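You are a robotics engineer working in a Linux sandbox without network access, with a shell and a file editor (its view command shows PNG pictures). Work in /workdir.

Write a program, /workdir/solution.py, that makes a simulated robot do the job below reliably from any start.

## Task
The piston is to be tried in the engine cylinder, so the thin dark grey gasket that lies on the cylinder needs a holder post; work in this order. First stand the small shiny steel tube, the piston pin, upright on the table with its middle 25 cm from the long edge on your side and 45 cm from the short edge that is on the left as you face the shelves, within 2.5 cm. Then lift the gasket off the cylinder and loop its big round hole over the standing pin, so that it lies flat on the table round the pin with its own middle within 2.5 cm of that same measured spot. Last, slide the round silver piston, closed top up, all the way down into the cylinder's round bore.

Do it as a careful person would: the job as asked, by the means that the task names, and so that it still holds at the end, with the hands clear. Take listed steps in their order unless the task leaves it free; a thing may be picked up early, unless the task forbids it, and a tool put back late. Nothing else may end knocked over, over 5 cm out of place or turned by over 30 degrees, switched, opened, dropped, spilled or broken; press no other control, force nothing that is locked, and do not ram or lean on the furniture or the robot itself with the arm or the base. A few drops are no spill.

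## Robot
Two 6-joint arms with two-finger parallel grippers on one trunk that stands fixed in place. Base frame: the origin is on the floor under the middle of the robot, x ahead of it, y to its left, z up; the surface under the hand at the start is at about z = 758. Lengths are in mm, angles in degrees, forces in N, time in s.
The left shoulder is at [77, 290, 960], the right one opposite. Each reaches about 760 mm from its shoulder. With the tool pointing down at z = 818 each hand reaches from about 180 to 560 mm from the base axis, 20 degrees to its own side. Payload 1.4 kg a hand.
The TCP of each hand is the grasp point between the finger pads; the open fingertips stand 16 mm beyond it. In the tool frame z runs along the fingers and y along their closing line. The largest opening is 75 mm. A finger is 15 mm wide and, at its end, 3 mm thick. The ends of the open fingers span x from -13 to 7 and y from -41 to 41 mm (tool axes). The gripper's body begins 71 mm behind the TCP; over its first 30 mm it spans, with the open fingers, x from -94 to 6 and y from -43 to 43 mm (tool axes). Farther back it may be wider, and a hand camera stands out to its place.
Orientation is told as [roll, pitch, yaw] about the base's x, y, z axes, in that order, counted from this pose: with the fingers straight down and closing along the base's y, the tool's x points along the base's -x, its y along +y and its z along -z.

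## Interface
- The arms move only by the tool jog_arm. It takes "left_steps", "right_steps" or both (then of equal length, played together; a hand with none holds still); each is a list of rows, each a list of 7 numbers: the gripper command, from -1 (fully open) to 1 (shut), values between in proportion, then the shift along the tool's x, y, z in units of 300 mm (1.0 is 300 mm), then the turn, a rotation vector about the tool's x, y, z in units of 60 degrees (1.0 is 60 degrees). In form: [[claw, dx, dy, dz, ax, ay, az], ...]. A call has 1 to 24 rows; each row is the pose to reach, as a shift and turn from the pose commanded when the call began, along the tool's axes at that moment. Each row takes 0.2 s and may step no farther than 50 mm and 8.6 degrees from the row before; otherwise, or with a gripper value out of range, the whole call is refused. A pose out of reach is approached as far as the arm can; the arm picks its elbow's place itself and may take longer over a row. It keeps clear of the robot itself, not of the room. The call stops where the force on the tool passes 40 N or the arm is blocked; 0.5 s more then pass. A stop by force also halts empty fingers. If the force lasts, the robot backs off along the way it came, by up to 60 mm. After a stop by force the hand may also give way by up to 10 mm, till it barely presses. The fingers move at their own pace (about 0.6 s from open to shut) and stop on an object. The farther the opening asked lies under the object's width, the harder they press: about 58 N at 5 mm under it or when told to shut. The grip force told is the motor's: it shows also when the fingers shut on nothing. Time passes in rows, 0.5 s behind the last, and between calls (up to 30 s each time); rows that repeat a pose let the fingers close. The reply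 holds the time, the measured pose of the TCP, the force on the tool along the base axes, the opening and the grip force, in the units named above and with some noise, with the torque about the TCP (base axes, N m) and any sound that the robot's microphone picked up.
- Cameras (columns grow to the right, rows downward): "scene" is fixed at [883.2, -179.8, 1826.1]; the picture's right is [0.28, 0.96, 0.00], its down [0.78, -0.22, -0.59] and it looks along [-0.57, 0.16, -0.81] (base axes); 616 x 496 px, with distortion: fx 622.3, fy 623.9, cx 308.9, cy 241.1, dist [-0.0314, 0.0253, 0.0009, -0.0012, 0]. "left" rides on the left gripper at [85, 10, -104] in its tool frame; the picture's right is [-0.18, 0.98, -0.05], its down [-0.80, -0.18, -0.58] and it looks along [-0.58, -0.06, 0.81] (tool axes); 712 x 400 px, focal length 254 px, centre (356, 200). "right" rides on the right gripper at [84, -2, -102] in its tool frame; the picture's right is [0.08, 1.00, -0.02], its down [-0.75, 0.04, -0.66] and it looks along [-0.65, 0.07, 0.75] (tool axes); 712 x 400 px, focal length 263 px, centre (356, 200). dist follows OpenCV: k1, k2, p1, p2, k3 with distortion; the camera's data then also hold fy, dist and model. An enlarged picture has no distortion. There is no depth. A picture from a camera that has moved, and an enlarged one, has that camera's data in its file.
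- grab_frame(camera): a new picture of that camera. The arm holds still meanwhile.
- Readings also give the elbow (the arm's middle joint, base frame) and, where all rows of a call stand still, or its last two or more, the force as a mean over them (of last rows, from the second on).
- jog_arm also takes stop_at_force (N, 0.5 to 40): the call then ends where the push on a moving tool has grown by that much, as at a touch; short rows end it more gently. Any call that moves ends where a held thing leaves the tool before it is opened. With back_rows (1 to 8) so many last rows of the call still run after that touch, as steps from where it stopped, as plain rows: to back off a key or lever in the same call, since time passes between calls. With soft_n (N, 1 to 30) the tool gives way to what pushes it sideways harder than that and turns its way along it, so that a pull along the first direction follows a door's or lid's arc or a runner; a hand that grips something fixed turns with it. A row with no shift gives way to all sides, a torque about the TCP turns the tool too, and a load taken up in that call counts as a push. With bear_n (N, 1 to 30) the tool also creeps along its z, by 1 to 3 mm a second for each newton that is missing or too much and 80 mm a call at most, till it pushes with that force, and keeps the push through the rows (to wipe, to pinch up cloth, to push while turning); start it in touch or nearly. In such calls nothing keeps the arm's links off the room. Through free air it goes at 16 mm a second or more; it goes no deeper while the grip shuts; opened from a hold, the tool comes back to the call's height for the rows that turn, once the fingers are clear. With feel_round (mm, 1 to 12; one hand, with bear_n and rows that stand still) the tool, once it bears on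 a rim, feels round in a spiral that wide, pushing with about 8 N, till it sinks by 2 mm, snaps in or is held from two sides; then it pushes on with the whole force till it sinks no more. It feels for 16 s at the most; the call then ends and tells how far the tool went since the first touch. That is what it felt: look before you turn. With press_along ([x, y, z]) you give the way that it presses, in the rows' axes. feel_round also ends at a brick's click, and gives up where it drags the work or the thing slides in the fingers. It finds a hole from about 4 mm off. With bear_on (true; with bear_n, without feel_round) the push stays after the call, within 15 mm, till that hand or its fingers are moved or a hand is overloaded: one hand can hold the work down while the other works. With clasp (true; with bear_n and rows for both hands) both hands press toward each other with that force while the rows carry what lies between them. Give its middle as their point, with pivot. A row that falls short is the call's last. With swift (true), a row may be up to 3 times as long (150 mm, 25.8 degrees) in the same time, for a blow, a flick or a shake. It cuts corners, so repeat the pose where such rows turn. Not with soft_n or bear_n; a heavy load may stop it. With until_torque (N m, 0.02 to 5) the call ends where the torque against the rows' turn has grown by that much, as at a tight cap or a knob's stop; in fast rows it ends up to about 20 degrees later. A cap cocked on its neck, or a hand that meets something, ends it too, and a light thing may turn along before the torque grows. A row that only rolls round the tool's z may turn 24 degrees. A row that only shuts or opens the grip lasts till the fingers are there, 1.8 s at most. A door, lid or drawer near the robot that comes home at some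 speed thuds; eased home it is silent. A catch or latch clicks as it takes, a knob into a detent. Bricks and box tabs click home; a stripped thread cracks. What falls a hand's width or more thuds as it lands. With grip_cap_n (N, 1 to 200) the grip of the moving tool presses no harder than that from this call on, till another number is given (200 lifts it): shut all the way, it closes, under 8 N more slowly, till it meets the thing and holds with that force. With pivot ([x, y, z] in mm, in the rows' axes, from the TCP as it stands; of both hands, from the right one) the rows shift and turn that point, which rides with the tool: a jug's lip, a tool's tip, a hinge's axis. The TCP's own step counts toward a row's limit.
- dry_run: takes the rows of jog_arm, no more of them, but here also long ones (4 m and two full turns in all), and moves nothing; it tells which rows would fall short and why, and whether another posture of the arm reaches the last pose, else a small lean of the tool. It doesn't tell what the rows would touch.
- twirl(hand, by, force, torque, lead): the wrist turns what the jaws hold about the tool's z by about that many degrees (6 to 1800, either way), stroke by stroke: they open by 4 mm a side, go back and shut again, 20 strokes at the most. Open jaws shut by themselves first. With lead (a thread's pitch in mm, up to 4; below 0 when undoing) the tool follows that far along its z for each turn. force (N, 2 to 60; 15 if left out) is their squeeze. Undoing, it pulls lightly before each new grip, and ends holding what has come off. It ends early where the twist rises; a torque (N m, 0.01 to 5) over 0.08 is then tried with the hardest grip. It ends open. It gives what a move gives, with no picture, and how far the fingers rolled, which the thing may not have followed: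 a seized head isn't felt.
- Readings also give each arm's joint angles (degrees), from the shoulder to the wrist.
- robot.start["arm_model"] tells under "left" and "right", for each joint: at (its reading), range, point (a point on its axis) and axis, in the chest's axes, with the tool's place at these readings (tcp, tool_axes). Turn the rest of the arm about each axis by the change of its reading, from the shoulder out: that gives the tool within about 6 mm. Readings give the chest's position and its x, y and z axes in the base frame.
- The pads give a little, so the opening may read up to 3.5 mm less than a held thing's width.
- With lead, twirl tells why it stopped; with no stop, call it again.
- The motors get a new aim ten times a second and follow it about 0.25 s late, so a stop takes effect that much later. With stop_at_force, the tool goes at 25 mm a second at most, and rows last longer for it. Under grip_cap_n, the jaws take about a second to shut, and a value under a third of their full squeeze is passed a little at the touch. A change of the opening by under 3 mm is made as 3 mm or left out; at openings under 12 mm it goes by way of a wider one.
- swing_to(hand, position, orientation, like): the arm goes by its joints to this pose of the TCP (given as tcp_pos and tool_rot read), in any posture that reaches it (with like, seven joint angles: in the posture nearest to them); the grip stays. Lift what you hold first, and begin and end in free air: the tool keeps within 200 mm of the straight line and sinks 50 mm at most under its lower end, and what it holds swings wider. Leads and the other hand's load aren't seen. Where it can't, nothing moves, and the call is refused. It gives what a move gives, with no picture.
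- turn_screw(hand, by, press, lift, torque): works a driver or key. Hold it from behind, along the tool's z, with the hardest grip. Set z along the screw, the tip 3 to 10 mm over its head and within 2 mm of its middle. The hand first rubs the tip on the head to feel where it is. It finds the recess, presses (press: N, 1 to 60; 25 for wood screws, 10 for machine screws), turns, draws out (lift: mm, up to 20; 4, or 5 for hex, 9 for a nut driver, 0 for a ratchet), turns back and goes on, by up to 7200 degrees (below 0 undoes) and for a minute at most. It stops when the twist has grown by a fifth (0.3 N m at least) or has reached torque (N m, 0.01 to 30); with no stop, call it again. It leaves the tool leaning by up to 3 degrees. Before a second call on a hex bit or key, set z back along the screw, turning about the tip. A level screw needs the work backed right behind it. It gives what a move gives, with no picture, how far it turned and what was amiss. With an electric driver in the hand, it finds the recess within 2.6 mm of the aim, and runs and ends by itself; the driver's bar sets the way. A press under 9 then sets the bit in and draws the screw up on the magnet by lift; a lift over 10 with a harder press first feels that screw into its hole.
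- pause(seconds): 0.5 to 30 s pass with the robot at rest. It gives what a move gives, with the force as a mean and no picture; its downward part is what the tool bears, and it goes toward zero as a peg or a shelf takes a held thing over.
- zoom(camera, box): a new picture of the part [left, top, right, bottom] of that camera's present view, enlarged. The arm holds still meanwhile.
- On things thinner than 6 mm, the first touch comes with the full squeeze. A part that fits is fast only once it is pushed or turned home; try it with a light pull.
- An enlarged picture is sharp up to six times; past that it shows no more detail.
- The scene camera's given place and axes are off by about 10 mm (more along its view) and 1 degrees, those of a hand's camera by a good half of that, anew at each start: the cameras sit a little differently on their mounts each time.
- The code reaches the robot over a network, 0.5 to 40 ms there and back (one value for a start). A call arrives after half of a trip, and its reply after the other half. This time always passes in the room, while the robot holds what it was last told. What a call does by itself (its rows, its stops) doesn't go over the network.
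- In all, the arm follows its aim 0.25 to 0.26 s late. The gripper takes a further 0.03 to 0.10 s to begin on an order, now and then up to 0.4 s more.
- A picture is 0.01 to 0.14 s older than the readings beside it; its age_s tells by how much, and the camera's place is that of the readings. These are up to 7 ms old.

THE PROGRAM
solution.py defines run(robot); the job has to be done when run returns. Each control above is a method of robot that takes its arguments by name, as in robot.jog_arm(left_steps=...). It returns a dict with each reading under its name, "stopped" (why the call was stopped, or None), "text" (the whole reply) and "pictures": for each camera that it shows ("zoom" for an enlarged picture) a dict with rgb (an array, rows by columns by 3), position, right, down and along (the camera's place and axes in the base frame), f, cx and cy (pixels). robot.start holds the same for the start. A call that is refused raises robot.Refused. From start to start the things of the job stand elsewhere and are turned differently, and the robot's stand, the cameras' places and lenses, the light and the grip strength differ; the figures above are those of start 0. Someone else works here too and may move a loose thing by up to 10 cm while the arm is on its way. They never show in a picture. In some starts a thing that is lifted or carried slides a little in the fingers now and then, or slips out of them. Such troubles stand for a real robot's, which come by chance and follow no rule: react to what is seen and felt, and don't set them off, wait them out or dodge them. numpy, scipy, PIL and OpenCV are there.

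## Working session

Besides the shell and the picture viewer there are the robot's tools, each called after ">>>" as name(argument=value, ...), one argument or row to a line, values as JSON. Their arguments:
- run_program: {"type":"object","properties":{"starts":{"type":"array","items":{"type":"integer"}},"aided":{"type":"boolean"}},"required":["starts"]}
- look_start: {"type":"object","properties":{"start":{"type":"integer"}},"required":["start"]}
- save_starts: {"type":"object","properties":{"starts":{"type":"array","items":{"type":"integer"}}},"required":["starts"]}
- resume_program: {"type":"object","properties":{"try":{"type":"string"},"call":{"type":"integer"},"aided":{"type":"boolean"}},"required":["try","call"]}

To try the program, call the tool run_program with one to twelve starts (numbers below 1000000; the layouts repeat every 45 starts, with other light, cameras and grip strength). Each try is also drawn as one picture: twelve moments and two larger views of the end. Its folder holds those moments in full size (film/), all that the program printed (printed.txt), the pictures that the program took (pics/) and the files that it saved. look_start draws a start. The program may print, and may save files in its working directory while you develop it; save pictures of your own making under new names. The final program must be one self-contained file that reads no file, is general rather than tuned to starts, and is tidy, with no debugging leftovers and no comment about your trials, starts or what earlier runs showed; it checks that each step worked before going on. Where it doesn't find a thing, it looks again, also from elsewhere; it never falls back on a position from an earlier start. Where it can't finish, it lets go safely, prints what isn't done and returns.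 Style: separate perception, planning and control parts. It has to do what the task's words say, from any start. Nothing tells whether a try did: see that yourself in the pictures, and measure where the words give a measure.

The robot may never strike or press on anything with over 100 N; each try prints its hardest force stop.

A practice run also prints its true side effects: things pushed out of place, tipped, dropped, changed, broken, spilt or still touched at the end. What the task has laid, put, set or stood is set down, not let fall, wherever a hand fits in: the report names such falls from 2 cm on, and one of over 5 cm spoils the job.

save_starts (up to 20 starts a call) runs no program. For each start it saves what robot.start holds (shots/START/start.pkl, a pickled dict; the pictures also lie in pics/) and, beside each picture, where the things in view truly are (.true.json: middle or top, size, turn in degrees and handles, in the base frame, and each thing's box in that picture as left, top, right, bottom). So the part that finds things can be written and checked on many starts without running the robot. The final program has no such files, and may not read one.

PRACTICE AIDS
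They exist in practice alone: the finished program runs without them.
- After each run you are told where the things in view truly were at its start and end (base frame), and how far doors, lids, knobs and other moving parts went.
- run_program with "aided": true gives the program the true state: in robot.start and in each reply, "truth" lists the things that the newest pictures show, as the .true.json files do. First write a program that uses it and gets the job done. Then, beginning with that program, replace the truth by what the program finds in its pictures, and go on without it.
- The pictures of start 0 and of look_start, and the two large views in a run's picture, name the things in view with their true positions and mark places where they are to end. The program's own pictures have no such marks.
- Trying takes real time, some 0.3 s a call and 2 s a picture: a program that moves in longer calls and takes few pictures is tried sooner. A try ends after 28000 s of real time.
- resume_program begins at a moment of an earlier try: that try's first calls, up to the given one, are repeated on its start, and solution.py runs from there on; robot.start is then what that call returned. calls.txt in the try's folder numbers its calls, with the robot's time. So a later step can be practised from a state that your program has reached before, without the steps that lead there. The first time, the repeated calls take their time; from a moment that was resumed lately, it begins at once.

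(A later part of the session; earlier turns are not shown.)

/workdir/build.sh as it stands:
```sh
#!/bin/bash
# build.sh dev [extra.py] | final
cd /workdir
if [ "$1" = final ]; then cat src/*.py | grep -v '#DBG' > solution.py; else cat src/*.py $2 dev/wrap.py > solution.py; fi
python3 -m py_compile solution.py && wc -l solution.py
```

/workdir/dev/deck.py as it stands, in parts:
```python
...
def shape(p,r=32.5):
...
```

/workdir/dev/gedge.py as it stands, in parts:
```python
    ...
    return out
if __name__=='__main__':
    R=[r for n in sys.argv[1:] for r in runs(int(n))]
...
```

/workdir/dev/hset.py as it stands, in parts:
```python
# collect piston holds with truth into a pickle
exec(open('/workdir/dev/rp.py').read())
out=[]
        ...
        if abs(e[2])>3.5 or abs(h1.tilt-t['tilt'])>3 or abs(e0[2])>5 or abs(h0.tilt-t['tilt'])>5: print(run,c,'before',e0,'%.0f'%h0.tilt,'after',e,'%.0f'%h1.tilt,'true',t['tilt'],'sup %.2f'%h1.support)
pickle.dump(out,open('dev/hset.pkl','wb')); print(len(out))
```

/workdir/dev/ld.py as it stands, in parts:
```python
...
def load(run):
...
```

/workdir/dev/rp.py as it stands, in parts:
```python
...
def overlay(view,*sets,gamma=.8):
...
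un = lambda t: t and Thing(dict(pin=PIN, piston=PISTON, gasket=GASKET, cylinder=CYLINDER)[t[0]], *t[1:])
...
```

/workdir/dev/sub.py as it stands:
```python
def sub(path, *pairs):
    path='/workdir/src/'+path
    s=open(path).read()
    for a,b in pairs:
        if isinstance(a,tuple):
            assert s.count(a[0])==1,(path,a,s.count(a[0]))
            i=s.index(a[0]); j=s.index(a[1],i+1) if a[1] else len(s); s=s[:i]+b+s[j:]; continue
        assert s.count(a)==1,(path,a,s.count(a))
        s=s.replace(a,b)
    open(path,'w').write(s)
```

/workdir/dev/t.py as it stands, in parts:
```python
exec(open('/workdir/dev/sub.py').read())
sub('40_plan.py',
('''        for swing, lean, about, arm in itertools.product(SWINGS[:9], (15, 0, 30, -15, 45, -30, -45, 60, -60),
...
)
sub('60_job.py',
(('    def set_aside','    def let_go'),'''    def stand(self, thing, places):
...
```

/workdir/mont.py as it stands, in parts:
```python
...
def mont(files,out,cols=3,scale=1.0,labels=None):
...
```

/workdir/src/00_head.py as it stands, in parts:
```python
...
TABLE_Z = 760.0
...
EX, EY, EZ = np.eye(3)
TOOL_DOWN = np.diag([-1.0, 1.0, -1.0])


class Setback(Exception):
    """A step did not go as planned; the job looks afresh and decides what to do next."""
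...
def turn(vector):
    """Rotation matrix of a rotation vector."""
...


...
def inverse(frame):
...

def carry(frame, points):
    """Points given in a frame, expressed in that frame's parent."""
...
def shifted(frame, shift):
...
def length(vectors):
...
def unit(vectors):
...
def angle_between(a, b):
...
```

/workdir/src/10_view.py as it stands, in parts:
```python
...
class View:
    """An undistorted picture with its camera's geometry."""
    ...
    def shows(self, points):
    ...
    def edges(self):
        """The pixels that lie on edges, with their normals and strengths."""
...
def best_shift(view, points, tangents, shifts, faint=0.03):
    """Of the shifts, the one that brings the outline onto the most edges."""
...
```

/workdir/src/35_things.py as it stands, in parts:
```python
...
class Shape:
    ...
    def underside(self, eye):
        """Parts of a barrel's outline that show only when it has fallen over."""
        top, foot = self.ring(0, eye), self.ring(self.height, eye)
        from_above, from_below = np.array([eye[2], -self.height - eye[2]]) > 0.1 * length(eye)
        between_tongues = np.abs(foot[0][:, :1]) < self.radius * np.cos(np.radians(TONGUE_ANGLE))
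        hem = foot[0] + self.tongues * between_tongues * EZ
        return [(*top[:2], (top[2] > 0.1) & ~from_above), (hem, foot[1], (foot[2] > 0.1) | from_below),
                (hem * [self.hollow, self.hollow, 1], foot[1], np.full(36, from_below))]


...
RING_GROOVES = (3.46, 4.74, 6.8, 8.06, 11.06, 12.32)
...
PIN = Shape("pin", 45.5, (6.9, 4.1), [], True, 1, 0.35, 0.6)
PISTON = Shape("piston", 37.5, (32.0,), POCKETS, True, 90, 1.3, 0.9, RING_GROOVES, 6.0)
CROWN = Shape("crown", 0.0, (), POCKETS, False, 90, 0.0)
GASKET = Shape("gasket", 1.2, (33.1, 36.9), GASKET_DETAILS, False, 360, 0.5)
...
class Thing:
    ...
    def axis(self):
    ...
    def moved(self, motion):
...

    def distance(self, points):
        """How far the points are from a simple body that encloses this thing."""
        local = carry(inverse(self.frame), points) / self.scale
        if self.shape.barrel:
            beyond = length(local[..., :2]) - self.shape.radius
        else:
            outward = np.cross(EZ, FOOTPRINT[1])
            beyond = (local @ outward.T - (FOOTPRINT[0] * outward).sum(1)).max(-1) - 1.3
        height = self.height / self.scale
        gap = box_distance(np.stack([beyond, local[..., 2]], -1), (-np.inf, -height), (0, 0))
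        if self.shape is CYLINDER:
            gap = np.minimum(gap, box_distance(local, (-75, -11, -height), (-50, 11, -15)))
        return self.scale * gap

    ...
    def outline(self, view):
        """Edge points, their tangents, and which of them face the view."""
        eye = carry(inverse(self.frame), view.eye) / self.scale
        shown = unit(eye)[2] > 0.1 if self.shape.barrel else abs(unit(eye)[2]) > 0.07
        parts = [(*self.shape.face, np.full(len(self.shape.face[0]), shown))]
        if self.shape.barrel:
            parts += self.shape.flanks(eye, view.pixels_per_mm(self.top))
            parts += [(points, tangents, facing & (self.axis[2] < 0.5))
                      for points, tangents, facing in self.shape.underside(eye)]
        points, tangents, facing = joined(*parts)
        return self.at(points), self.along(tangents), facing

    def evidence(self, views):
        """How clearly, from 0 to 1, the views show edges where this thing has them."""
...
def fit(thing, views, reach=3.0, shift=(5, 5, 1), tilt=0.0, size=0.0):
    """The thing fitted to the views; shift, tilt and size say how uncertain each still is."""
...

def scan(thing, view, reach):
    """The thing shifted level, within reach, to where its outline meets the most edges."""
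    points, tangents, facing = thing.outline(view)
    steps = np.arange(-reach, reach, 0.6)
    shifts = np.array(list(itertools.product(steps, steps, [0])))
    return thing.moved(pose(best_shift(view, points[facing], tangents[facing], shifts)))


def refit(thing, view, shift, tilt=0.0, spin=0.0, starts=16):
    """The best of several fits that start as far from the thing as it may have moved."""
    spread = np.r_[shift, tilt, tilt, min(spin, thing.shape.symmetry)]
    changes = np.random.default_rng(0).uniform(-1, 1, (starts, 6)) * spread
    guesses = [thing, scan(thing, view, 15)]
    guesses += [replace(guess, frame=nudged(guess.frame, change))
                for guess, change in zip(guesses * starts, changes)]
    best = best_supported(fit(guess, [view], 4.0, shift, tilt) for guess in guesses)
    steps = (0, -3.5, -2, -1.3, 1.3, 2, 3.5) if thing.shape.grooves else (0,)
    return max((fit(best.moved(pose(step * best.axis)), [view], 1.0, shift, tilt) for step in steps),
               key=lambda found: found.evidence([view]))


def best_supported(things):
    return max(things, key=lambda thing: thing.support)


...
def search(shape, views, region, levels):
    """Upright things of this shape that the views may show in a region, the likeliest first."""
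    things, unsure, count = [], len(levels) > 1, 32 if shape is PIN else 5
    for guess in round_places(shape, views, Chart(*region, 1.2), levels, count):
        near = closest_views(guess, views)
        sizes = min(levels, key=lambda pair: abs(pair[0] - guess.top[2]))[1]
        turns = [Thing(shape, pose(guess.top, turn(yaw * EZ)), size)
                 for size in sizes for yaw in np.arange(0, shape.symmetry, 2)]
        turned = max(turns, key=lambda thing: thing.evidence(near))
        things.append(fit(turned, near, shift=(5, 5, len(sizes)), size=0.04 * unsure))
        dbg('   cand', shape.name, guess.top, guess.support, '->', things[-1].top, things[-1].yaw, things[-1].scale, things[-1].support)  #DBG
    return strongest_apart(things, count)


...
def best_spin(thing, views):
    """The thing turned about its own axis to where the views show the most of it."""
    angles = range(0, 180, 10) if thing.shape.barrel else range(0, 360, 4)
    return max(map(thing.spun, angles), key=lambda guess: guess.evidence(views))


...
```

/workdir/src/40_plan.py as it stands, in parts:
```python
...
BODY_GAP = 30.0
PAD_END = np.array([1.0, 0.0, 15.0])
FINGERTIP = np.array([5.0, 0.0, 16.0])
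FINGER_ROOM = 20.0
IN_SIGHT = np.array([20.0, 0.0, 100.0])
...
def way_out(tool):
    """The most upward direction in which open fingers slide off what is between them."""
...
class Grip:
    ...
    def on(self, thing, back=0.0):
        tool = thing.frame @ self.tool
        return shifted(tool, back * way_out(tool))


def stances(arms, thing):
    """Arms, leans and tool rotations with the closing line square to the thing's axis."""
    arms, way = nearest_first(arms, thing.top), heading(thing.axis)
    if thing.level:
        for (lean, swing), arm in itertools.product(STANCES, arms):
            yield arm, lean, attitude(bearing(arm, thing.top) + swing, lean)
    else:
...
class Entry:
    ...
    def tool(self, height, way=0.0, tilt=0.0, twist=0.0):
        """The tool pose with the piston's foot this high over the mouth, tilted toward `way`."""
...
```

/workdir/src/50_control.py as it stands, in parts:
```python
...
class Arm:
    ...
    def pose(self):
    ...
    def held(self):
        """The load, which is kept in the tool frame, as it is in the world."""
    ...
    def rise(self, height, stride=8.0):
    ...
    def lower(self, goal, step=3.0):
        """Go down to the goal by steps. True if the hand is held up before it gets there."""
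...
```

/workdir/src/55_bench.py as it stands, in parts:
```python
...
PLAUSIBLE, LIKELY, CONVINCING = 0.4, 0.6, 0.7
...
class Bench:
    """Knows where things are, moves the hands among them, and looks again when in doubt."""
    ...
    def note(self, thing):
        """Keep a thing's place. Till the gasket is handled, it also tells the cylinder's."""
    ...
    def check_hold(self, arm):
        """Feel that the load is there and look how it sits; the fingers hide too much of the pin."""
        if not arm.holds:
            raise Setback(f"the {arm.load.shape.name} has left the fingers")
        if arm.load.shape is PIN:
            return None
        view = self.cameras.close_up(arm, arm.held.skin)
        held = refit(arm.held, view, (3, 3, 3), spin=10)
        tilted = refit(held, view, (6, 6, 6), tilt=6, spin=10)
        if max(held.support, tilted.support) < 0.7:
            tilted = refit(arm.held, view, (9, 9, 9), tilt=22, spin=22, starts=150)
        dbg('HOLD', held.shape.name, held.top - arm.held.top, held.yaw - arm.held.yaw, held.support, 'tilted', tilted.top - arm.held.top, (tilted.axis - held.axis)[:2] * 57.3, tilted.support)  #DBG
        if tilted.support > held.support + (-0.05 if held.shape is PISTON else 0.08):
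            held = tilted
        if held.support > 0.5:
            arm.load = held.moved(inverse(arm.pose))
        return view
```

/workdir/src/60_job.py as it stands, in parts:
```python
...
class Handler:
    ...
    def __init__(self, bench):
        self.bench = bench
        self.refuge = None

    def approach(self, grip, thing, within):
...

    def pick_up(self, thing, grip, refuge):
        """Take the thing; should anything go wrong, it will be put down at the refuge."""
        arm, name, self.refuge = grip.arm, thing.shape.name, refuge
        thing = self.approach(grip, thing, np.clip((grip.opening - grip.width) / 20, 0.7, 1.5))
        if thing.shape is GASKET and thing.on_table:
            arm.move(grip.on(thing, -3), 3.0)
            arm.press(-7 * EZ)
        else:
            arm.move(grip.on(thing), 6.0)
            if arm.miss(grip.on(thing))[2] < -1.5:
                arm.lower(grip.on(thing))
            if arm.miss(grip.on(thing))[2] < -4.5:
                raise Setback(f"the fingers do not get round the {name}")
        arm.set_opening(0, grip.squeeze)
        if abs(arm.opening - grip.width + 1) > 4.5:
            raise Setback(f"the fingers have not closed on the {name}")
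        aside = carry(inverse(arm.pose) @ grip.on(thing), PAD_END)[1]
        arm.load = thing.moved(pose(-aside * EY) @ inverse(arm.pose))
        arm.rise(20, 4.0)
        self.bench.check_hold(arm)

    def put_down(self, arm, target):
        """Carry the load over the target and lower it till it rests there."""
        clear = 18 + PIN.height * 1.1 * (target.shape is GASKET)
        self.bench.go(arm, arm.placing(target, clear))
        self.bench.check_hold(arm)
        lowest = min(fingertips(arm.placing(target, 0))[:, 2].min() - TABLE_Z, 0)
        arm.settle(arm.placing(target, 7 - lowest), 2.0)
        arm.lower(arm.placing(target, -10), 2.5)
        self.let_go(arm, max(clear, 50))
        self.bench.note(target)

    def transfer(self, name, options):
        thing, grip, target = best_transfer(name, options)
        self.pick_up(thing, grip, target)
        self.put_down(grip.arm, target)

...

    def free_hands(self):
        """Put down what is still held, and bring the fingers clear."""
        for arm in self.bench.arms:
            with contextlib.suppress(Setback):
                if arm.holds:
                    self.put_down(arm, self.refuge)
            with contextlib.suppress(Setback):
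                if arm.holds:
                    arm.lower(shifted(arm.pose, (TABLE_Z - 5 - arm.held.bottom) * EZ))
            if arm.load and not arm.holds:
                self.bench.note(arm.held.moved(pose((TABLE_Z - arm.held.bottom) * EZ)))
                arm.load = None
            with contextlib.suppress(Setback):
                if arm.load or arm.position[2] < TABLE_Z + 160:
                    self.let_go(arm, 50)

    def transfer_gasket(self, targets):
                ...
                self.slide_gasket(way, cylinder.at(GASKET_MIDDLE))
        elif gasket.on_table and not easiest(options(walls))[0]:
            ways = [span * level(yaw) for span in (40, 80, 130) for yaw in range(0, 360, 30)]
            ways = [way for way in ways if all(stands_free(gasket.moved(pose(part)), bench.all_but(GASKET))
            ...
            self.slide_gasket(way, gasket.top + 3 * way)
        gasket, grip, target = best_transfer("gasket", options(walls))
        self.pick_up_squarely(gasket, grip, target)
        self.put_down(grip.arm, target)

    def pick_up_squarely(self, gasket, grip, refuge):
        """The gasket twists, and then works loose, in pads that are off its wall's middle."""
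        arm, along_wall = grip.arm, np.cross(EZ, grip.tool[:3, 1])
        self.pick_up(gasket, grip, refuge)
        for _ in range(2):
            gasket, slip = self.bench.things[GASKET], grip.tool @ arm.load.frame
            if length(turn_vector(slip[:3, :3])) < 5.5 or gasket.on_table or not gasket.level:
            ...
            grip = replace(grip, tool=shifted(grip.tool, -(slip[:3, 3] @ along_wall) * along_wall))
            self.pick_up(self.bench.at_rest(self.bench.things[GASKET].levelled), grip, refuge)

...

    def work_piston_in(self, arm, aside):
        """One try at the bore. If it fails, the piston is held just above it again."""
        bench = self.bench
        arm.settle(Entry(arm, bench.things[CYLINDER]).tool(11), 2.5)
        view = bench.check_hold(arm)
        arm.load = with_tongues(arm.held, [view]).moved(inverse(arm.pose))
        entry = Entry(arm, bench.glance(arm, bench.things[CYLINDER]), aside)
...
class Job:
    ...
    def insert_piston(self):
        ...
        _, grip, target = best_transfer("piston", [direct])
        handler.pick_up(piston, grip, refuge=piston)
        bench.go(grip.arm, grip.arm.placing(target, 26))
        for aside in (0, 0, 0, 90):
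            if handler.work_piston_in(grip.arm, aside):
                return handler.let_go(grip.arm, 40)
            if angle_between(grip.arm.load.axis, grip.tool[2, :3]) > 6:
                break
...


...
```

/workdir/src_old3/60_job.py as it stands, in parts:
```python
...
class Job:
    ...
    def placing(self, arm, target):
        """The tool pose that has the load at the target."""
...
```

```bash
cd /workdir && cat > dev/hexp.py <<'EOF'
exec(open('/workdir/dev/rp.py').read())
D=pickle.load(open('dev/hset.pkl','rb'))
def mk(d):
    class St: pass
    st=St(); st.pose=d['pose']; L=d['lens']
    v=View(st,dict(f=L[0,0],cx=L[0,2]+.5,cy=L[1,2]+.5,rgb=cv2.imread(d['file'])[...,::-1].copy())); v.free=cv2.imdecode(d['free'],0); return v
def slid_and_swivelled(thing, tool, view):
    steps = np.arange(-25, 25.1, 0.8)
    shifts = np.array(list(itertools.product(steps, [0], steps))) @ tool[:3, :3].T
    pad, found = carry(tool, PAD_END), []
    for angle in range(-75, 76, 5):
        guess = thing.moved(pose(pad, turn(angle * tool[:3, 1])) @ pose(-pad))
        points, tangents, facing = guess.outline(view)
        guess = guess.moved(pose(best_shift(view, points[facing], tangents[facing], shifts)))
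        found.append(fit(guess, [view], 3.0, (4, 4, 4), 4))
    return found
def rep(h,d,v):
    e=(h.top+h.foot)/2-d['cen']; return f"e {e.round(1)} tilt {h.tilt:.0f}/{d['tilt']} sup {h.support:.2f} ev {h.evidence([v]):.2f} n {(h.outline(v)[2]&v.shows(h.outline(v)[0])).sum()}"
if __name__=='__main__':
  for d in D:
    if d['run']=='053_start116':
        v=mk(d); h0=un(d['h0']).moved(d['tool']); h1=un(d['h1']).moved(d['tool'])
        print(d['run'],d['call'],'old',rep(h1,d,v)); t=time.time()
        F=slid_and_swivelled(h0,d['tool'],v); F.sort(key=lambda f:-f.evidence([v])); print(time.time()-t)
        for f in F[:4]: print('   ',rep(f,d,v))
EOF
python3 dev/hexp.py
python3 - <<'EOF'
__name__='x'
exec(open('/workdir/dev/hexp.py').read())
R=[]
for d in D:
    v=mk(d); h1=un(d['h1']).moved(d['tool']); R.append((h1.evidence([v]),d['run'],d['call'],rep(h1,d,v)))
R.sort()
for r in R[:25]: print(*r[1:])
print(np.percentile([r[0] for r in R],[25,50,75,100]))
EOF
```

```text
053_start116 159 old e [10.4 -4.4 34.5] tilt 16/0 sup 0.77 ev 0.42 n 60
1.9087200164794922
    e [ 1.1  0.7 -0.7] tilt 0/0 sup 0.83 ev 0.66 n 172
    e [ 1.3  0.4 -1.7] tilt 1/0 sup 0.75 ev 0.62 n 180
    e [-1.6  6.2  7.4] tilt 7/0 sup 0.54 ev 0.43 n 167
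    e [ 2.3 -0.3 -8.6] tilt 10/0 sup 0.47 ev 0.40 n 182
053_start116 171 old e [20.8 -7.1 13.2] tilt 25/56 sup 0.67 ev 0.44 n 59
1.7099735736846924
    e [ 52.8 -22.9  19.2] tilt 21/56 sup 0.65 ev 0.47 n 66
    e [ 53.  -22.5  19.7] tilt 20/56 sup 0.60 ev 0.44 n 65
    e [ 34.6 -14.5  13.6] tilt 28/56 sup 0.58 ev 0.43 n 66
    e [ 49.5 -21.5  13.7] tilt 33/56 sup 0.53 ev 0.42 n 60
053_start116 174 old e [ -9.6 -22.2  17. ] tilt 12/32 sup 0.78 ev 0.57 n 55
1.516376256942749
    e [-13.4 -42.1  28. ] tilt 12/32 sup 0.56 ev 0.46 n 59
    e [ -3.1 -17.2   9.3] tilt 16/32 sup 0.64 ev 0.44 n 58
    e [-14.4 -41.1  24.5] tilt 22/32 sup 0.64 ev 0.42 n 46
    e [ -0.1 -10.7   3.5] tilt 24/32 sup 0.69 ev 0.42 n 48
053_start116 227 old e [-0.6  3.7  0.4] tilt 0/0 sup 0.78 ev 0.52 n 152
1.8817861080169678
    e [-0.2  3.3  0.4] tilt 0/0 sup 0.78 ev 0.62 n 151
    e [-0.5  2.1  3.7] tilt 5/0 sup 0.75 ev 0.45 n 146
    e [-0.5  1.8  5.9] tilt 8/0 sup 0.60 ev 0.42 n 145
    e [ 0.5  5.  -9. ] tilt 12/0 sup 0.60 ev 0.41 n 78
053_start116 231 old e [ 2.3  1.  -1.5] tilt 0/0 sup 0.80 ev 0.57 n 151
1.8662548065185547
    e [ 2.6  0.8 -1.5] tilt 0/0 sup 0.81 ev 0.62 n 151
    e [ 5.6  2.6 -5.3] tilt 4/0 sup 0.62 ev 0.48 n 158
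    e [  4.    1.6 -13.2] tilt 16/0 sup 0.61 ev 0.45 n 80
    e [ 3.6  1.3 -5.8] tilt 5/0 sup 0.63 ev 0.44 n 155
053_start116 238 old e [ 1.3  2.7 -1.8] tilt 2/2 sup 0.83 ev 0.47 n 151
1.9319286346435547
    e [ 1.6  2.2 -2. ] tilt 2/2 sup 0.82 ev 0.61 n 152
    e [-2.3 -0.4  3.3] tilt 3/2 sup 0.73 ev 0.51 n 139
    e [ 2.3  2.5 -6.2] tilt 8/2 sup 0.58 ev 0.47 n 155
    e [ 1.9  2.7 -5.1] tilt 7/2 sup 0.65 ev 0.46 n 154
047_start60 161 e [-0.1 -0.9 -2. ] tilt 1/1 sup 0.93 ev 0.25 n 119
053_start113 214 e [-0.1 -3.6 -0.9] tilt 0/1 sup 0.84 ev 0.25 n 148
052_start100 170 e [ 1.  -1.5 -1.9] tilt 2/2 sup 0.93 ev 0.25 n 70
051_start94 200 e [ 0.7 -1.6 -1.7] tilt 1/0 sup 0.97 ev 0.27 n 68
047_start73 162 e [ 0.9  0.9 -2.1] tilt 0/0 sup 0.83 ev 0.30 n 133
052_start104 160 e [ 2.2 -2.5 -1.2] tilt 0/0 sup 0.82 ev 0.32 n 152
052_start98 190 e [-0.1 -5.6  0.4] tilt 0/0 sup 0.84 ev 0.33 n 150
053_start114 171 e [ 1.9 -2.7 -1.5] tilt 2/2 sup 0.85 ev 0.34 n 155
047_start73 165 e [ 0.9  0.6 -2. ] tilt 0/0 sup 0.81 ev 0.35 n 133
052_start98 185 e [-0.7 -2.5 -0.4] tilt 0/0 sup 0.79 ev 0.36 n 149
053_start118 170 e [ 0.5  1.  -2.8] tilt 2/2 sup 0.89 ev 0.37 n 123
052_start99 250 e [-4.1 -4.7 -0.8] tilt 0/0 sup 0.84 ev 0.38 n 135
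052_start105 157 e [-0.4  0.2 -0.4] tilt 0/0 sup 0.88 ev 0.39 n 92
052_start104 163 e [ 1.8  0.4 -0. ] tilt 1/1 sup 0.85 ev 0.41 n 148
047_start60 171 e [-1.2  1.4 -1.7] tilt 1/1 sup 0.86 ev 0.42 n 119
047_start64 160 e [ 0.9 -1.4 -0.6] tilt 0/0 sup 0.83 ev 0.42 n 144
052_start99 202 e [-3.9 -4.3 -0.7] tilt 0/0 sup 0.91 ev 0.42 n 111
053_start116 159 e [10.4 -4.4 34.5] tilt 16/0 sup 0.77 ev 0.42 n 60
053_start116 171 e [20.8 -7.1 13.2] tilt 25/56 sup 0.67 ev 0.44 n 59
051_start94 205 e [-0.3 -1.  -1.4] tilt 0/0 sup 1.00 ev 0.45 n 68
053_start113 167 e [ 0.9 -4.7 -1.1] tilt 0/0 sup 0.80 ev 0.46 n 145
052_start101 157 e [1.4 1.6 0.3] tilt 1/0 sup 0.83 ev 0.47 n 145
053_start116 238 e [ 1.3  2.7 -1.8] tilt 2/2 sup 0.83 ev 0.47 n 151
053_start118 179 e [ 0.5  1.  -3.4] tilt 0/0 sup 0.91 ev 0.48 n 120
051_start93 242 e [-0.3 -3.  -2. ] tilt 1/0 sup 0.80 ev 0.49 n 130
[0.51 0.59 0.63 0.72]
```

```bash
cd /workdir && python3 - <<'EOF'
exec(open('dev/sub.py').read())
sub('35_things.py',("facing & (self.axis[2] < 0.5))","facing & (self.axis[2] < 0.5 or not shown))"))
EOF
python3 dev/hexp.py | head -18
```

```text
053_start116 159 old e [10.4 -4.4 34.5] tilt 16/0 sup 0.77 ev 0.38 n 76
2.0334653854370117
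    e [ 1.1  0.7 -0.7] tilt 0/0 sup 0.83 ev 0.66 n 172
    e [ 1.3  0.4 -1.7] tilt 1/0 sup 0.75 ev 0.62 n 180
    e [-1.6  6.2  7.4] tilt 7/0 sup 0.54 ev 0.43 n 167
    e [ 9.  -9.6 15.4] tilt 53/0 sup 0.57 ev 0.41 n 140
053_start116 171 old e [20.8 -7.1 13.2] tilt 25/56 sup 0.67 ev 0.24 n 143
1.9996354579925537
    e [ 45.7 -19.2  21.6] tilt 12/56 sup 0.42 ev 0.33 n 100
    e [ 56.  -24.3  27.3] tilt 6/56 sup 0.44 ev 0.32 n 105
    e [ 50.3 -22.2  13.4] tilt 35/56 sup 0.34 ev 0.31 n 145
    e [ 43.6 -17.4  11.5] tilt 41/56 sup 0.38 ev 0.30 n 139
053_start116 174 old e [ -9.6 -22.2  17. ] tilt 12/32 sup 0.78 ev 0.29 n 137
2.031627893447876
    e [-13.3 -41.4  27.3] tilt 13/32 sup 0.29 ev 0.30 n 145
    e [-15.  -43.7  40.3] tilt 44/32 sup 0.38 ev 0.30 n 95
    e [-14.1 -40.3  26.4] tilt 15/32 sup 0.32 ev 0.30 n 145
    e [-10.6 -34.2  38. ] tilt 24/32 sup 0.34 ev 0.30 n 97
```

```bash
cd /workdir && cat > /tmp/t1.py <<'EOF'
__name__='x'
exec(open('/workdir/dev/hexp.py').read())
E=[d for d in D if d['run']=='053_start116']
fs=[]
for d in E[1:3]:
    v=mk(d); h0=un(E[0]['h0']).moved(d['tool'])
    F=slid_and_swivelled(h0,d['tool'],v); F.sort(key=lambda f:-f.evidence([v]))
    print(d['call'],h0.tilt)
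    for f in F[:4]: print('   ',rep(f,d,v), angle_between(f.axis,h0.axis))
    p,_,f=F[0].outline(v); cv2.imwrite(f'v/o{d["call"]}.png',overlay(v,p[f])); fs.append(f'v/o{d["call"]}.png')
mont(fs,'v/a.png',2,1)
EOF
python3 /tmp/t1.py
```

```text
171 15.429755824667785
    e [17.  -8.4  4. ] tilt 50/56 sup 0.52 ev 0.40 n 98 64.59293028280614
    e [ 41.  -21.1  21.8] tilt 14/56 sup 0.50 ev 0.37 n 101 27.09540590129759
    e [ 40.5 -22.9  23.5] tilt 11/56 sup 0.44 ev 0.34 n 107 22.98673231796633
    e [ 46.9 -25.1  11.3] tilt 38/56 sup 0.38 ev 0.34 n 154 52.65481952543017
174 39.292991150273615
    e [ -5.9 -15.3   6.9] tilt 26/32 sup 0.45 ev 0.38 n 110 64.99151427742878
    e [-19.4 -46.8  31. ] tilt 16/32 sup 0.41 ev 0.35 n 143 55.34851591288384
    e [-14.5 -35.   21.6] tilt 21/32 sup 0.37 ev 0.33 n 141 60.69629635635204
    e [-18.5 -43.8  30.1] tilt 12/32 sup 0.34 ev 0.32 n 152 51.40362960813592
```

View /workdir/v/a.png

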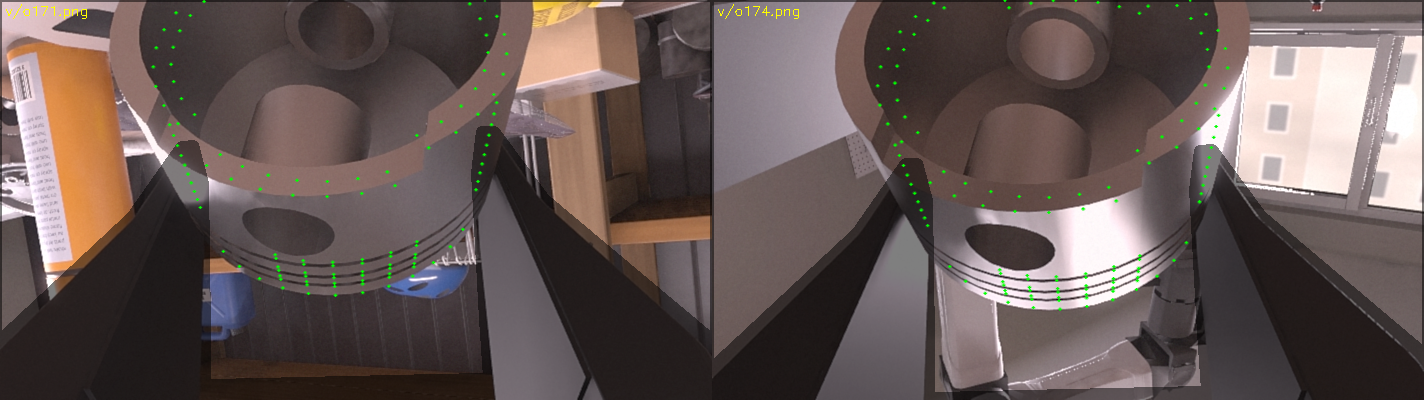

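```bash
cd /workdir && cat > /tmp/t1.py <<'EOF'
__name__='x'
exec(open('/workdir/dev/hexp.py').read())
E=[d for d in D if d['run']=='053_start116']
fs=[]
for d in E[1:3]:
  v=mk(d); h0=un(E[0]['h0']).moved(d['tool'])
  F=slid_and_swivelled(h0,d['tool'],v); F.sort(key=lambda f:-f.evidence([v]))
  for hol in (0.9,0.87,0.84):
    PISTON.hollow=hol
    g=F[0].moved(pose(d['cen']-(F[0].top+F[0].foot)/2))
    f=refit(g,v,(4,4,4),tilt=8,spin=10,starts=100)
    print(hol,'   ',rep(f,d,v), angle_between(f.axis,h0.axis), 'pad in piston',carry(inverse(f.frame)@d['tool'],PAD_END),'was',carry(inverse(h0.frame)@d['tool'],PAD_END), 'axis in tool', f.axis@d['tool'][:3,:3])
  p,_,f=f.outline(v); cv2.imwrite(f'v/o{d["call"]}.png',overlay(v,p[f])); fs.append(f'v/o{d["call"]}.png')
mont(fs,'v/a.png',2,1)
EOF
python3 /tmp/t1.py
```

```text
0.9     e [ 2.5 -0.6  1.2] tilt 55/56 sup 0.77 ev 0.58 n 88 69.26478615917213 pad in piston [-0.2  -2.59  4.24] was [  0.15   0.77 -19.7 ] axis in tool [-0.96 -0.    0.29]
0.87     e [-0.   0.5  0.8] tilt 55/56 sup 0.80 ev 0.60 n 86 69.8079648911574 pad in piston [-0.68 -3.47  6.74] was [  0.15   0.77 -19.7 ] axis in tool [-0.95  0.01  0.3 ]
0.84     e [-0.6  0.7  0.7] tilt 56/56 sup 0.82 ev 0.63 n 87 70.39819641261906 pad in piston [ 0.05 -3.51  7.38] was [  0.15   0.77 -19.7 ] axis in tool [-0.95  0.02  0.31]
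0.9     e [-1.4 -3.2 -1.7] tilt 30/32 sup 0.76 ev 0.56 n 92 69.07331817073879 pad in piston [-0.35 -2.72  4.45] was [  0.15   0.77 -19.7 ] axis in tool [-0.96  0.    0.29]
0.87     e [-0.6 -1.2 -3.1] tilt 30/32 sup 0.80 ev 0.65 n 91 69.4914559945866 pad in piston [-1.07 -3.52  6.7 ] was [  0.15   0.77 -19.7 ] axis in tool [-0.95  0.02  0.3 ]
0.84     e [-0.4 -0.6 -3.6] tilt 31/32 sup 0.82 ev 0.62 n 93 70.03830258209013 pad in piston [-0.33 -3.74  7.57] was [  0.15   0.77 -19.7 ] axis in tool [-0.95  0.02  0.31]
```

View /workdir/v/a.png

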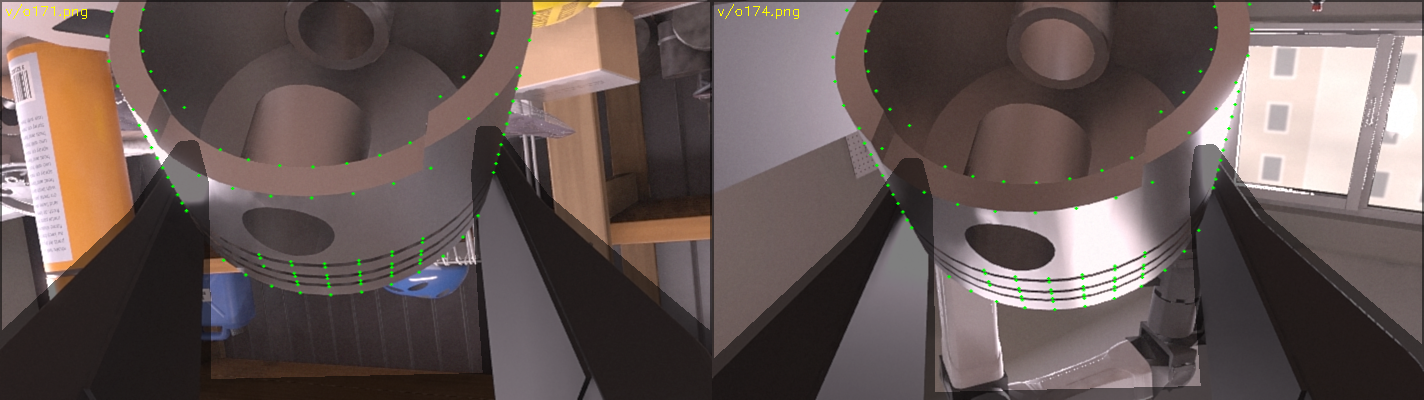

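```bash
cd /workdir && cp -r src src_old9 && python3 - <<'EOF'
exec(open('dev/sub.py').read())
sub('35_things.py',
("True, 90, 1.3, 0.9, RING_GROOVES","True, 90, 1.3, 0.85, RING_GROOVES"),
('''"""Parts of a barrel's outline that show only when it has fallen over."""''','''"""Parts of a barrel's outline that count when it has fallen over or its top is hidden."""'''),
('''    def distance(self, points):
''','''    def lowered_to(self, z):
        return self.moved(pose((z - self.bottom) * EZ))

    def distance(self, points):
'''),
('''def best_supported(things):
''','''def slipped_places(thing, tool, view):
    """Where the view may show a held thing that has slid and swivelled between the pads."""
    steps, pad = np.arange(-32, 33), carry(tool, PAD_END)
    shifts = np.array(list(itertools.product(steps, [0], steps))) @ tool[:3, :3].T
    for angle in range(-75, 76, 5):
        guess = thing.moved(pose(pad, turn(angle * tool[:3, 1])) @ pose(-pad))
        yield fit(snapped(guess, view, shifts), [view], 3.0, (4, 4, 4), tilt=4)


def clearest(things, views):
    return max(things, key=lambda thing: thing.evidence(views))


def best_supported(things):
'''),
(('def scan(thing, view, reach):','def refit('),'''def snapped(thing, view, shifts):
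    """The thing moved by the shift that brings its outline onto the most edges."""
    points, tangents, facing = thing.outline(view)
    return thing.moved(pose(best_shift(view, points[facing], tangents[facing], shifts)))


def scan(thing, view, reach):
    """The thing shifted level, within reach, to where its outline meets the most edges."""
    steps = np.arange(-reach, reach, 0.6)
    return snapped(thing, view, np.array(list(itertools.product(steps, steps, [0]))))


'''),
('''    return max((fit(best.moved(pose(step * best.axis)), [view], 1.0, shift, tilt) for step in steps),
               key=lambda found: found.evidence([view]))
''','''    guesses = [best.moved(pose(step * best.axis)) for step in steps]
    return clearest((fit(guess, [view], 1.0, shift, tilt) for guess in guesses), [view])
'''),
('''        turned = max(turns, key=lambda thing: thing.evidence(near))
        things.append(fit(turned, near, shift=(5, 5, len(sizes)), size=0.04 * unsure))
''','''        things.append(fit(clearest(turns, near), near, 3.0, (5, 5, len(sizes)), size=0.04 * unsure))
'''),
("max(map(thing.spun, angles), key=lambda guess: guess.evidence(views))","clearest(map(thing.spun, angles), views)"),
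)
sub('40_plan.py',('''PAD_END = np.array([1.0, 0.0, 15.0])
FINGERTIP = np.array([5.0, 0.0, 16.0])
''',''),
('''        return shifted(tool, back * way_out(tool))


def stances''','''        return shifted(tool, back * way_out(tool))

    @property
    def slip(self):
        """How the arm's load has moved in the fingers, in the frame that it should have."""
        return self.tool @ self.arm.load.frame


def stances'''))
sub('00_head.py',('''TOOL_DOWN = np.diag([-1.0, 1.0, -1.0])
''','''TOOL_DOWN = np.diag([-1.0, 1.0, -1.0])
PAD_END = np.array([1.0, 0.0, 15.0])
FINGERTIP = np.array([5.0, 0.0, 16.0])
'''))
sub('55_bench.py',('''        if max(held.support, tilted.support) < 0.7:
''','''        if held.shape is PISTON and held.support < CONVINCING:
            tilted = clearest([tilted, *slipped_places(arm.held, arm.pose, view)], [view])
        elif max(held.support, tilted.support) < CONVINCING:
'''))
sub('60_job.py',
("        self.refuge = None\n","        self.taken = None\n"),
('''    def pick_up(self, thing, grip, refuge):
        """Take the thing; should anything go wrong, it will be put down at the refuge."""
        arm, name, self.refuge = grip.arm, thing.shape.name, refuge
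''','''    def pick_up(self, thing, grip):
        """Take the thing and lift it a little."""
        arm, name = grip.arm, thing.shape.name
'''),
('''        arm.rise(20, 4.0)
        self.bench.check_hold(arm)
''','''        self.taken = thing, grip
        arm.rise(20, 4.0)
        self.check_grip(grip)

    def check_grip(self, grip):
        """Look how the load sits. A piston that has slid far would swivel or fall."""
        view, pad = self.bench.check_hold(grip.arm), carry(grip.tool, PAD_END)
        if grip.arm.load.shape is PISTON and (length(carry(grip.slip, pad) - pad) > 9
                                              or angle_between(grip.slip[:3, 2], EZ) > 12):
            raise Setback("the piston has slid in the fingers")
        return view
'''),
("self.pick_up(thing, grip, target)","self.pick_up(thing, grip)"),
(('    def free_hands(self):','            with contextlib.suppress(Setback):\n                if arm.load or'),'''    def put_back(self, arm):
        """Put the load down as it was taken, or else as it hangs, or else right where it is."""
        thing, grip = self.taken
        for target in (thing, arm.load.moved(grip.on(thing)).lowered_to(thing.bottom)):
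            with contextlib.suppress(Setback):
                if arm.holds:
                    self.put_down(arm, target)
        if arm.holds:
            arm.lower(arm.placing(arm.held.lowered_to(TABLE_Z), -5))

    def free_hands(self):
        """Put back what is still held, and bring the fingers clear."""
        for arm in self.bench.arms:
            with contextlib.suppress(Setback):
                if arm.holds:
                    self.put_back(arm)
            if arm.load and not arm.holds:
                self.bench.note(arm.held.lowered_to(TABLE_Z))
                arm.load = None
'''),
("self.pick_up_squarely(gasket, grip, target)","self.pick_up_squarely(gasket, grip)"),
("def pick_up_squarely(self, gasket, grip, refuge):","def pick_up_squarely(self, gasket, grip):"),
("self.pick_up(gasket, grip, refuge)","self.pick_up(gasket, grip)"),
("self.bench.things[GASKET], grip.tool @ arm.load.frame","self.bench.things[GASKET], grip.slip"),
(".levelled), grip, refuge)",".levelled), grip)"),
('''    def work_piston_in(self, arm, aside):
        """One try at the bore. If it fails, the piston is held just above it again."""
        bench = self.bench
''','''    def work_piston_in(self, grip, aside):
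        """One try at the bore. If it fails, the piston is held just above it again."""
        bench, arm = self.bench, grip.arm
'''),
("        view = bench.check_hold(arm)\n","        view = self.check_grip(grip)\n"),
("handler.pick_up(piston, grip, refuge=piston)","handler.pick_up(piston, grip)"),
("handler.work_piston_in(grip.arm, aside)","handler.work_piston_in(grip, aside)"),
("angle_between(grip.arm.load.axis, grip.tool[2, :3]) > 6","angle_between(grip.slip[:3, 2], EZ) > 6"),
)
EOF
./build.sh dev; diff <(cat src_old9/60_job.py) src/60_job.py | head -120
cat > /tmp/t2.py <<'EOF'
__name__='x'
exec(open('/workdir/dev/hexp.py').read())
E0=[d for d in D if d['run']=='053_start116'][0]
for d in D:
    v=mk(d); h1=un(d['h1']).moved(d['tool'])
    class A: holds=True; pose=d['tool']; held=property(lambda s:s.load.moved(s.pose))
    a=A(); a.load=un((E0 if d['run']=='053_start116' and d['call']<180 else d)['h0'])
    class B:
        class cameras: close_up=staticmethod(lambda *x:v)
    t=time.time(); Bench.check_hold(B,a); h=a.held; t=time.time()-t
    eye=unit(carry(inverse(h.frame),v.eye))[2]
    if length(h.foot-h1.foot)>1.2 or angle_between(h.axis,h1.axis)>1 or eye<.1 or t>2: print(d['run'],d['call'],'%.2f %.1fs'%(eye,t),'\n  old',rep(h1,d,v),'\n  new',rep(h,d,v))
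EOF
python3 /tmp/t2.py
```

```text
2533 solution.py
10c10
<         self.refuge = None
---
>         self.taken = None
24,26c24,26
<     def pick_up(self, thing, grip, refuge):
<         """Take the thing; should anything go wrong, it will be put down at the refuge."""
<         arm, name, self.refuge = grip.arm, thing.shape.name, refuge
---
>     def pick_up(self, thing, grip):
>         """Take the thing and lift it a little."""
>         arm, name = grip.arm, thing.shape.name
41a42
>         self.taken = thing, grip
43c44,52
<         self.bench.check_hold(arm)
---
>         self.check_grip(grip)
> 
>     def check_grip(self, grip):
>         """Look how the load sits. A piston that has slid far would swivel or fall."""
>         view, pad = self.bench.check_hold(grip.arm), carry(grip.tool, PAD_END)
>         if grip.arm.load.shape is PISTON and (length(carry(grip.slip, pad) - pad) > 9
>                                               or angle_between(grip.slip[:3, 2], EZ) > 12):
>             raise Setback("the piston has slid in the fingers")
>         return view
58c67
<         self.pick_up(thing, grip, target)
---
>         self.pick_up(thing, grip)
94,96c103,106
<     def free_hands(self):
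<         """Put down what is still held, and bring the fingers clear."""
<         for arm in self.bench.arms:
---
>     def put_back(self, arm):
>         """Put the load down as it was taken, or else as it hangs, or else right where it is."""
>         thing, grip = self.taken
>         for target in (thing, arm.load.moved(grip.on(thing)).lowered_to(thing.bottom)):
99c109,115
<                     self.put_down(arm, self.refuge)
---
>                     self.put_down(arm, target)
>         if arm.holds:
>             arm.lower(arm.placing(arm.held.lowered_to(TABLE_Z), -5))
> 
>     def free_hands(self):
>         """Put back what is still held, and bring the fingers clear."""
>         for arm in self.bench.arms:
102c118
<                     arm.lower(shifted(arm.pose, (TABLE_Z - 5 - arm.held.bottom) * EZ))
---
>                     self.put_back(arm)
104c120
<                 self.bench.note(arm.held.moved(pose((TABLE_Z - arm.held.bottom) * EZ)))
---
>                 self.bench.note(arm.held.lowered_to(TABLE_Z))
142c158
<         self.pick_up_squarely(gasket, grip, target)
---
>         self.pick_up_squarely(gasket, grip)
145c161
<     def pick_up_squarely(self, gasket, grip, refuge):
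---
>     def pick_up_squarely(self, gasket, grip):
148c164
<         self.pick_up(gasket, grip, refuge)
---
>         self.pick_up(gasket, grip)
150c166
<             gasket, slip = self.bench.things[GASKET], grip.tool @ arm.load.frame
---
>             gasket, slip = self.bench.things[GASKET], grip.slip
157c173
<             self.pick_up(self.bench.at_rest(self.bench.things[GASKET].levelled), grip, refuge)
---
>             self.pick_up(self.bench.at_rest(self.bench.things[GASKET].levelled), grip)
189c205
<     def work_piston_in(self, arm, aside):
---
>     def work_piston_in(self, grip, aside):
191c207
<         bench = self.bench
---
>         bench, arm = self.bench, grip.arm
193c209
<         view = bench.check_hold(arm)
---
>         view = self.check_grip(grip)
342c358
<         handler.pick_up(piston, grip, refuge=piston)
---
>         handler.pick_up(piston, grip)
345c361
<             if handler.work_piston_in(grip.arm, aside):
---
>             if handler.work_piston_in(grip, aside):
347c363
<             if angle_between(grip.arm.load.axis, grip.tool[2, :3]) > 6:
---
>             if angle_between(grip.slip[:3, 2], EZ) > 6:
051_start94 200 -0.16 0.8s 
  old e [ 0.7 -1.6 -1.7] tilt 1/0 sup 0.97 ev 0.32 n 92 
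  new e [ 1.7 -2.7 -0.7] tilt 0/0 sup 0.90 ev 0.62 n 92
051_start94 205 -0.16 0.8s 
  old e [-0.3 -1.  -1.4] tilt 0/0 sup 1.00 ev 0.47 n 92 
  new e [ 1.  -1.8 -0.8] tilt 0/0 sup 0.91 ev 0.68 n 99
051_start94 212 -0.16 0.8s 
  old e [-1.1 -3.8 -0.8] tilt 2/2 sup 0.97 ev 0.51 n 92 
  new e [-0.7 -3.7 -0.6] tilt 2/2 sup 0.84 ev 0.61 n 92
052_start100 159 -0.12 0.9s 
  old e [ 1.9 -4.6 -1.8] tilt 0/0 sup 0.96 ev 0.54 n 98 
  new e [ 2.9 -5.1 -1.6] tilt 0/0 sup 0.90 ev 0.57 n 96
052_start100 163 -0.12 0.9s 
  old e [ 0.6 -2.8 -0.9] tilt 0/0 sup 0.97 ev 0.59 n 97 
  new e [ 1.5 -3.3 -0.5] tilt 0/0 sup 0.90 ev 0.67 n 96
052_start100 170 -0.12 0.9s 
  old e [ 1.  -1.5 -1.9] tilt 2/2 sup 0.93 ev 0.24 n 95 
  new e [ 0.7 -0.8 -1.5] tilt 2/2 sup 0.80 ev 0.56 n 95
052_start101 157 0.27 1.0s 
  old e [1.4 1.6 0.3] tilt 1/0 sup 0.83 ev 0.47 n 145 
  new e [ 1.9  1.  -1.1] tilt 0/0 sup 0.80 ev 0.60 n 147
052_start102 174 0.52 3.3s 
  old e [ 1.  -2.4 -0.4] tilt 2/2 sup 0.87 ev 0.67 n 141 
  new e [ 0.9 -2.5 -0.4] tilt 2/2 sup 0.87 ev 0.67 n 141
053_start115 177 0.44 3.0s 
  old e [-1.7  2.1 -1.4] tilt 1/1 sup 0.82 ev 0.59 n 148 
  new e [-1.6  2.2 -1.1] tilt 1/1 sup 0.82 ev 0.63 n 147
053_start116 159 0.32 3.4s 
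  old e [10.4 -4.4 34.5] tilt 16/0 sup 0.77 ev 0.38 n 76 
  new e [ 1.1  0.7 -0.7] tilt 0/0 sup 0.83 ev 0.66 n 172
053_start116 171 0.18 3.9s 
  old e [20.8 -7.1 13.2] tilt 25/56 sup 0.67 ev 0.25 n 143 
  new e [ 22.9 -11.8  12.6] tilt 15/56 sup 0.81 ev 0.11 n 149
053_start116 174 -0.78 3.9s 
  old e [ -9.6 -22.2  17. ] tilt 12/32 sup 0.78 ev 0.30 n 137 
  new e [-0.6 -0.9 -3.3] tilt 30/32 sup 0.90 ev 0.69 n 93
053_start118 168 0.69 4.1s 
  old e [ 1.2  2.  -2. ] tilt 2/2 sup 0.89 ev 0.69 n 127 
  new e [ 1.5  1.9 -2.1] tilt 2/2 sup 0.89 ev 0.70 n 127
```

```bash
cd /workdir && cat > /tmp/t1.py <<'EOF'
__name__='x'
exec(open('/workdir/dev/hexp.py').read())
E=[d for d in D if d['run']=='053_start116']
for d in E[1:3]:
  v=mk(d); h0=un(E[0]['h0']).moved(d['tool'])
  F=list(slipped_places(h0,d['tool'],v))
  for i in np.argsort([-f.evidence([v]) for f in F])[:4].tolist()+[0,1,2,-3,-2,-1]: print(i,rep(F[i],d,v))
EOF
python3 /tmp/t1.py
```

```text
26 e [ 55.  -29.6  11.8] tilt 41/56 sup 0.41 ev 0.35 n 142
19 e [ 48.8 -25.9  25.4] tilt 9/56 sup 0.43 ev 0.35 n 108
20 e [ 47.2 -25.1  23.4] tilt 11/56 sup 0.41 ev 0.34 n 108
18 e [ 50.7 -26.5  25.6] tilt 6/56 sup 0.39 ev 0.32 n 110
0 e [ 46.  -24.   15.5] tilt 89/56 sup 0.30 ev 0.20 n 88
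1 e [ 51.9 -26.3  12.1] tilt 83/56 sup 0.28 ev 0.21 n 93
2 e [ 49.1 -26.3  10.4] tilt 76/56 sup 0.27 ev 0.20 n 92
-3 e [ 38.1 -18.2   7.3] tilt 51/56 sup 0.31 ev 0.26 n 122
-2 e [ 46.5 -25.   23.7] tilt 54/56 sup 0.27 ev 0.21 n 99
-1 e [ 39.7 -21.4  20.1] tilt 59/56 sup 0.38 ev 0.26 n 95
29 e [-0.6 -0.9 -3.3] tilt 30/32 sup 0.90 ev 0.69 n 93
28 e [ -6.4 -15.9   7.5] tilt 25/32 sup 0.46 ev 0.39 n 116
26 e [-22.  -49.1  33.3] tilt 17/32 sup 0.42 ev 0.37 n 142
6 e [-18.5 -40.9  24.1] tilt 88/32 sup 0.41 ev 0.32 n 114
0 e [-16.2 -35.   22.7] tilt 115/32 sup 0.29 ev 0.22 n 89
1 e [-15.5 -34.9  23.8] tilt 108/32 sup 0.24 ev 0.22 n 87
2 e [-19.2 -43.1  29. ] tilt 101/32 sup 0.31 ev 0.25 n 91
-3 e [ -6.4 -15.9   7.5] tilt 25/32 sup 0.46 ev 0.39 n 116
-2 e [-0.6 -0.9 -3.3] tilt 30/32 sup 0.90 ev 0.69 n 93
-1 e [-14.6 -33.7  33.7] tilt 36/32 sup 0.39 ev 0.27 n 95
```

```bash
cd /workdir && python3 - <<'EOF'
exec(open('dev/sub.py').read())
sub('55_bench.py',('''        if held.support > 0.5:
            arm.load = held.moved(inverse(arm.pose))
''','''        arm.load = held.moved(inverse(arm.pose)) if held.support > 0.5 else replace(arm.load, support=0)
'''))
sub('60_job.py',(('    def check_grip(self, grip):','    def put_down('),'''    def check_grip(self, grip):
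        """Look how the load sits. A piston that has slid far would swivel or fall."""
        view, pad = self.bench.check_hold(grip.arm), carry(grip.tool, PAD_END)
        slid = length(carry(grip.slip, pad) - pad) > 9 or angle_between(grip.slip[:3, 2], EZ) > 12
        if grip.arm.load.shape is PISTON and (slid or not grip.arm.load.support):
            raise Setback("the piston has slid in the fingers")
        return view

'''))
EOF
./build.sh dev
```

```text
2532 solution.py
```

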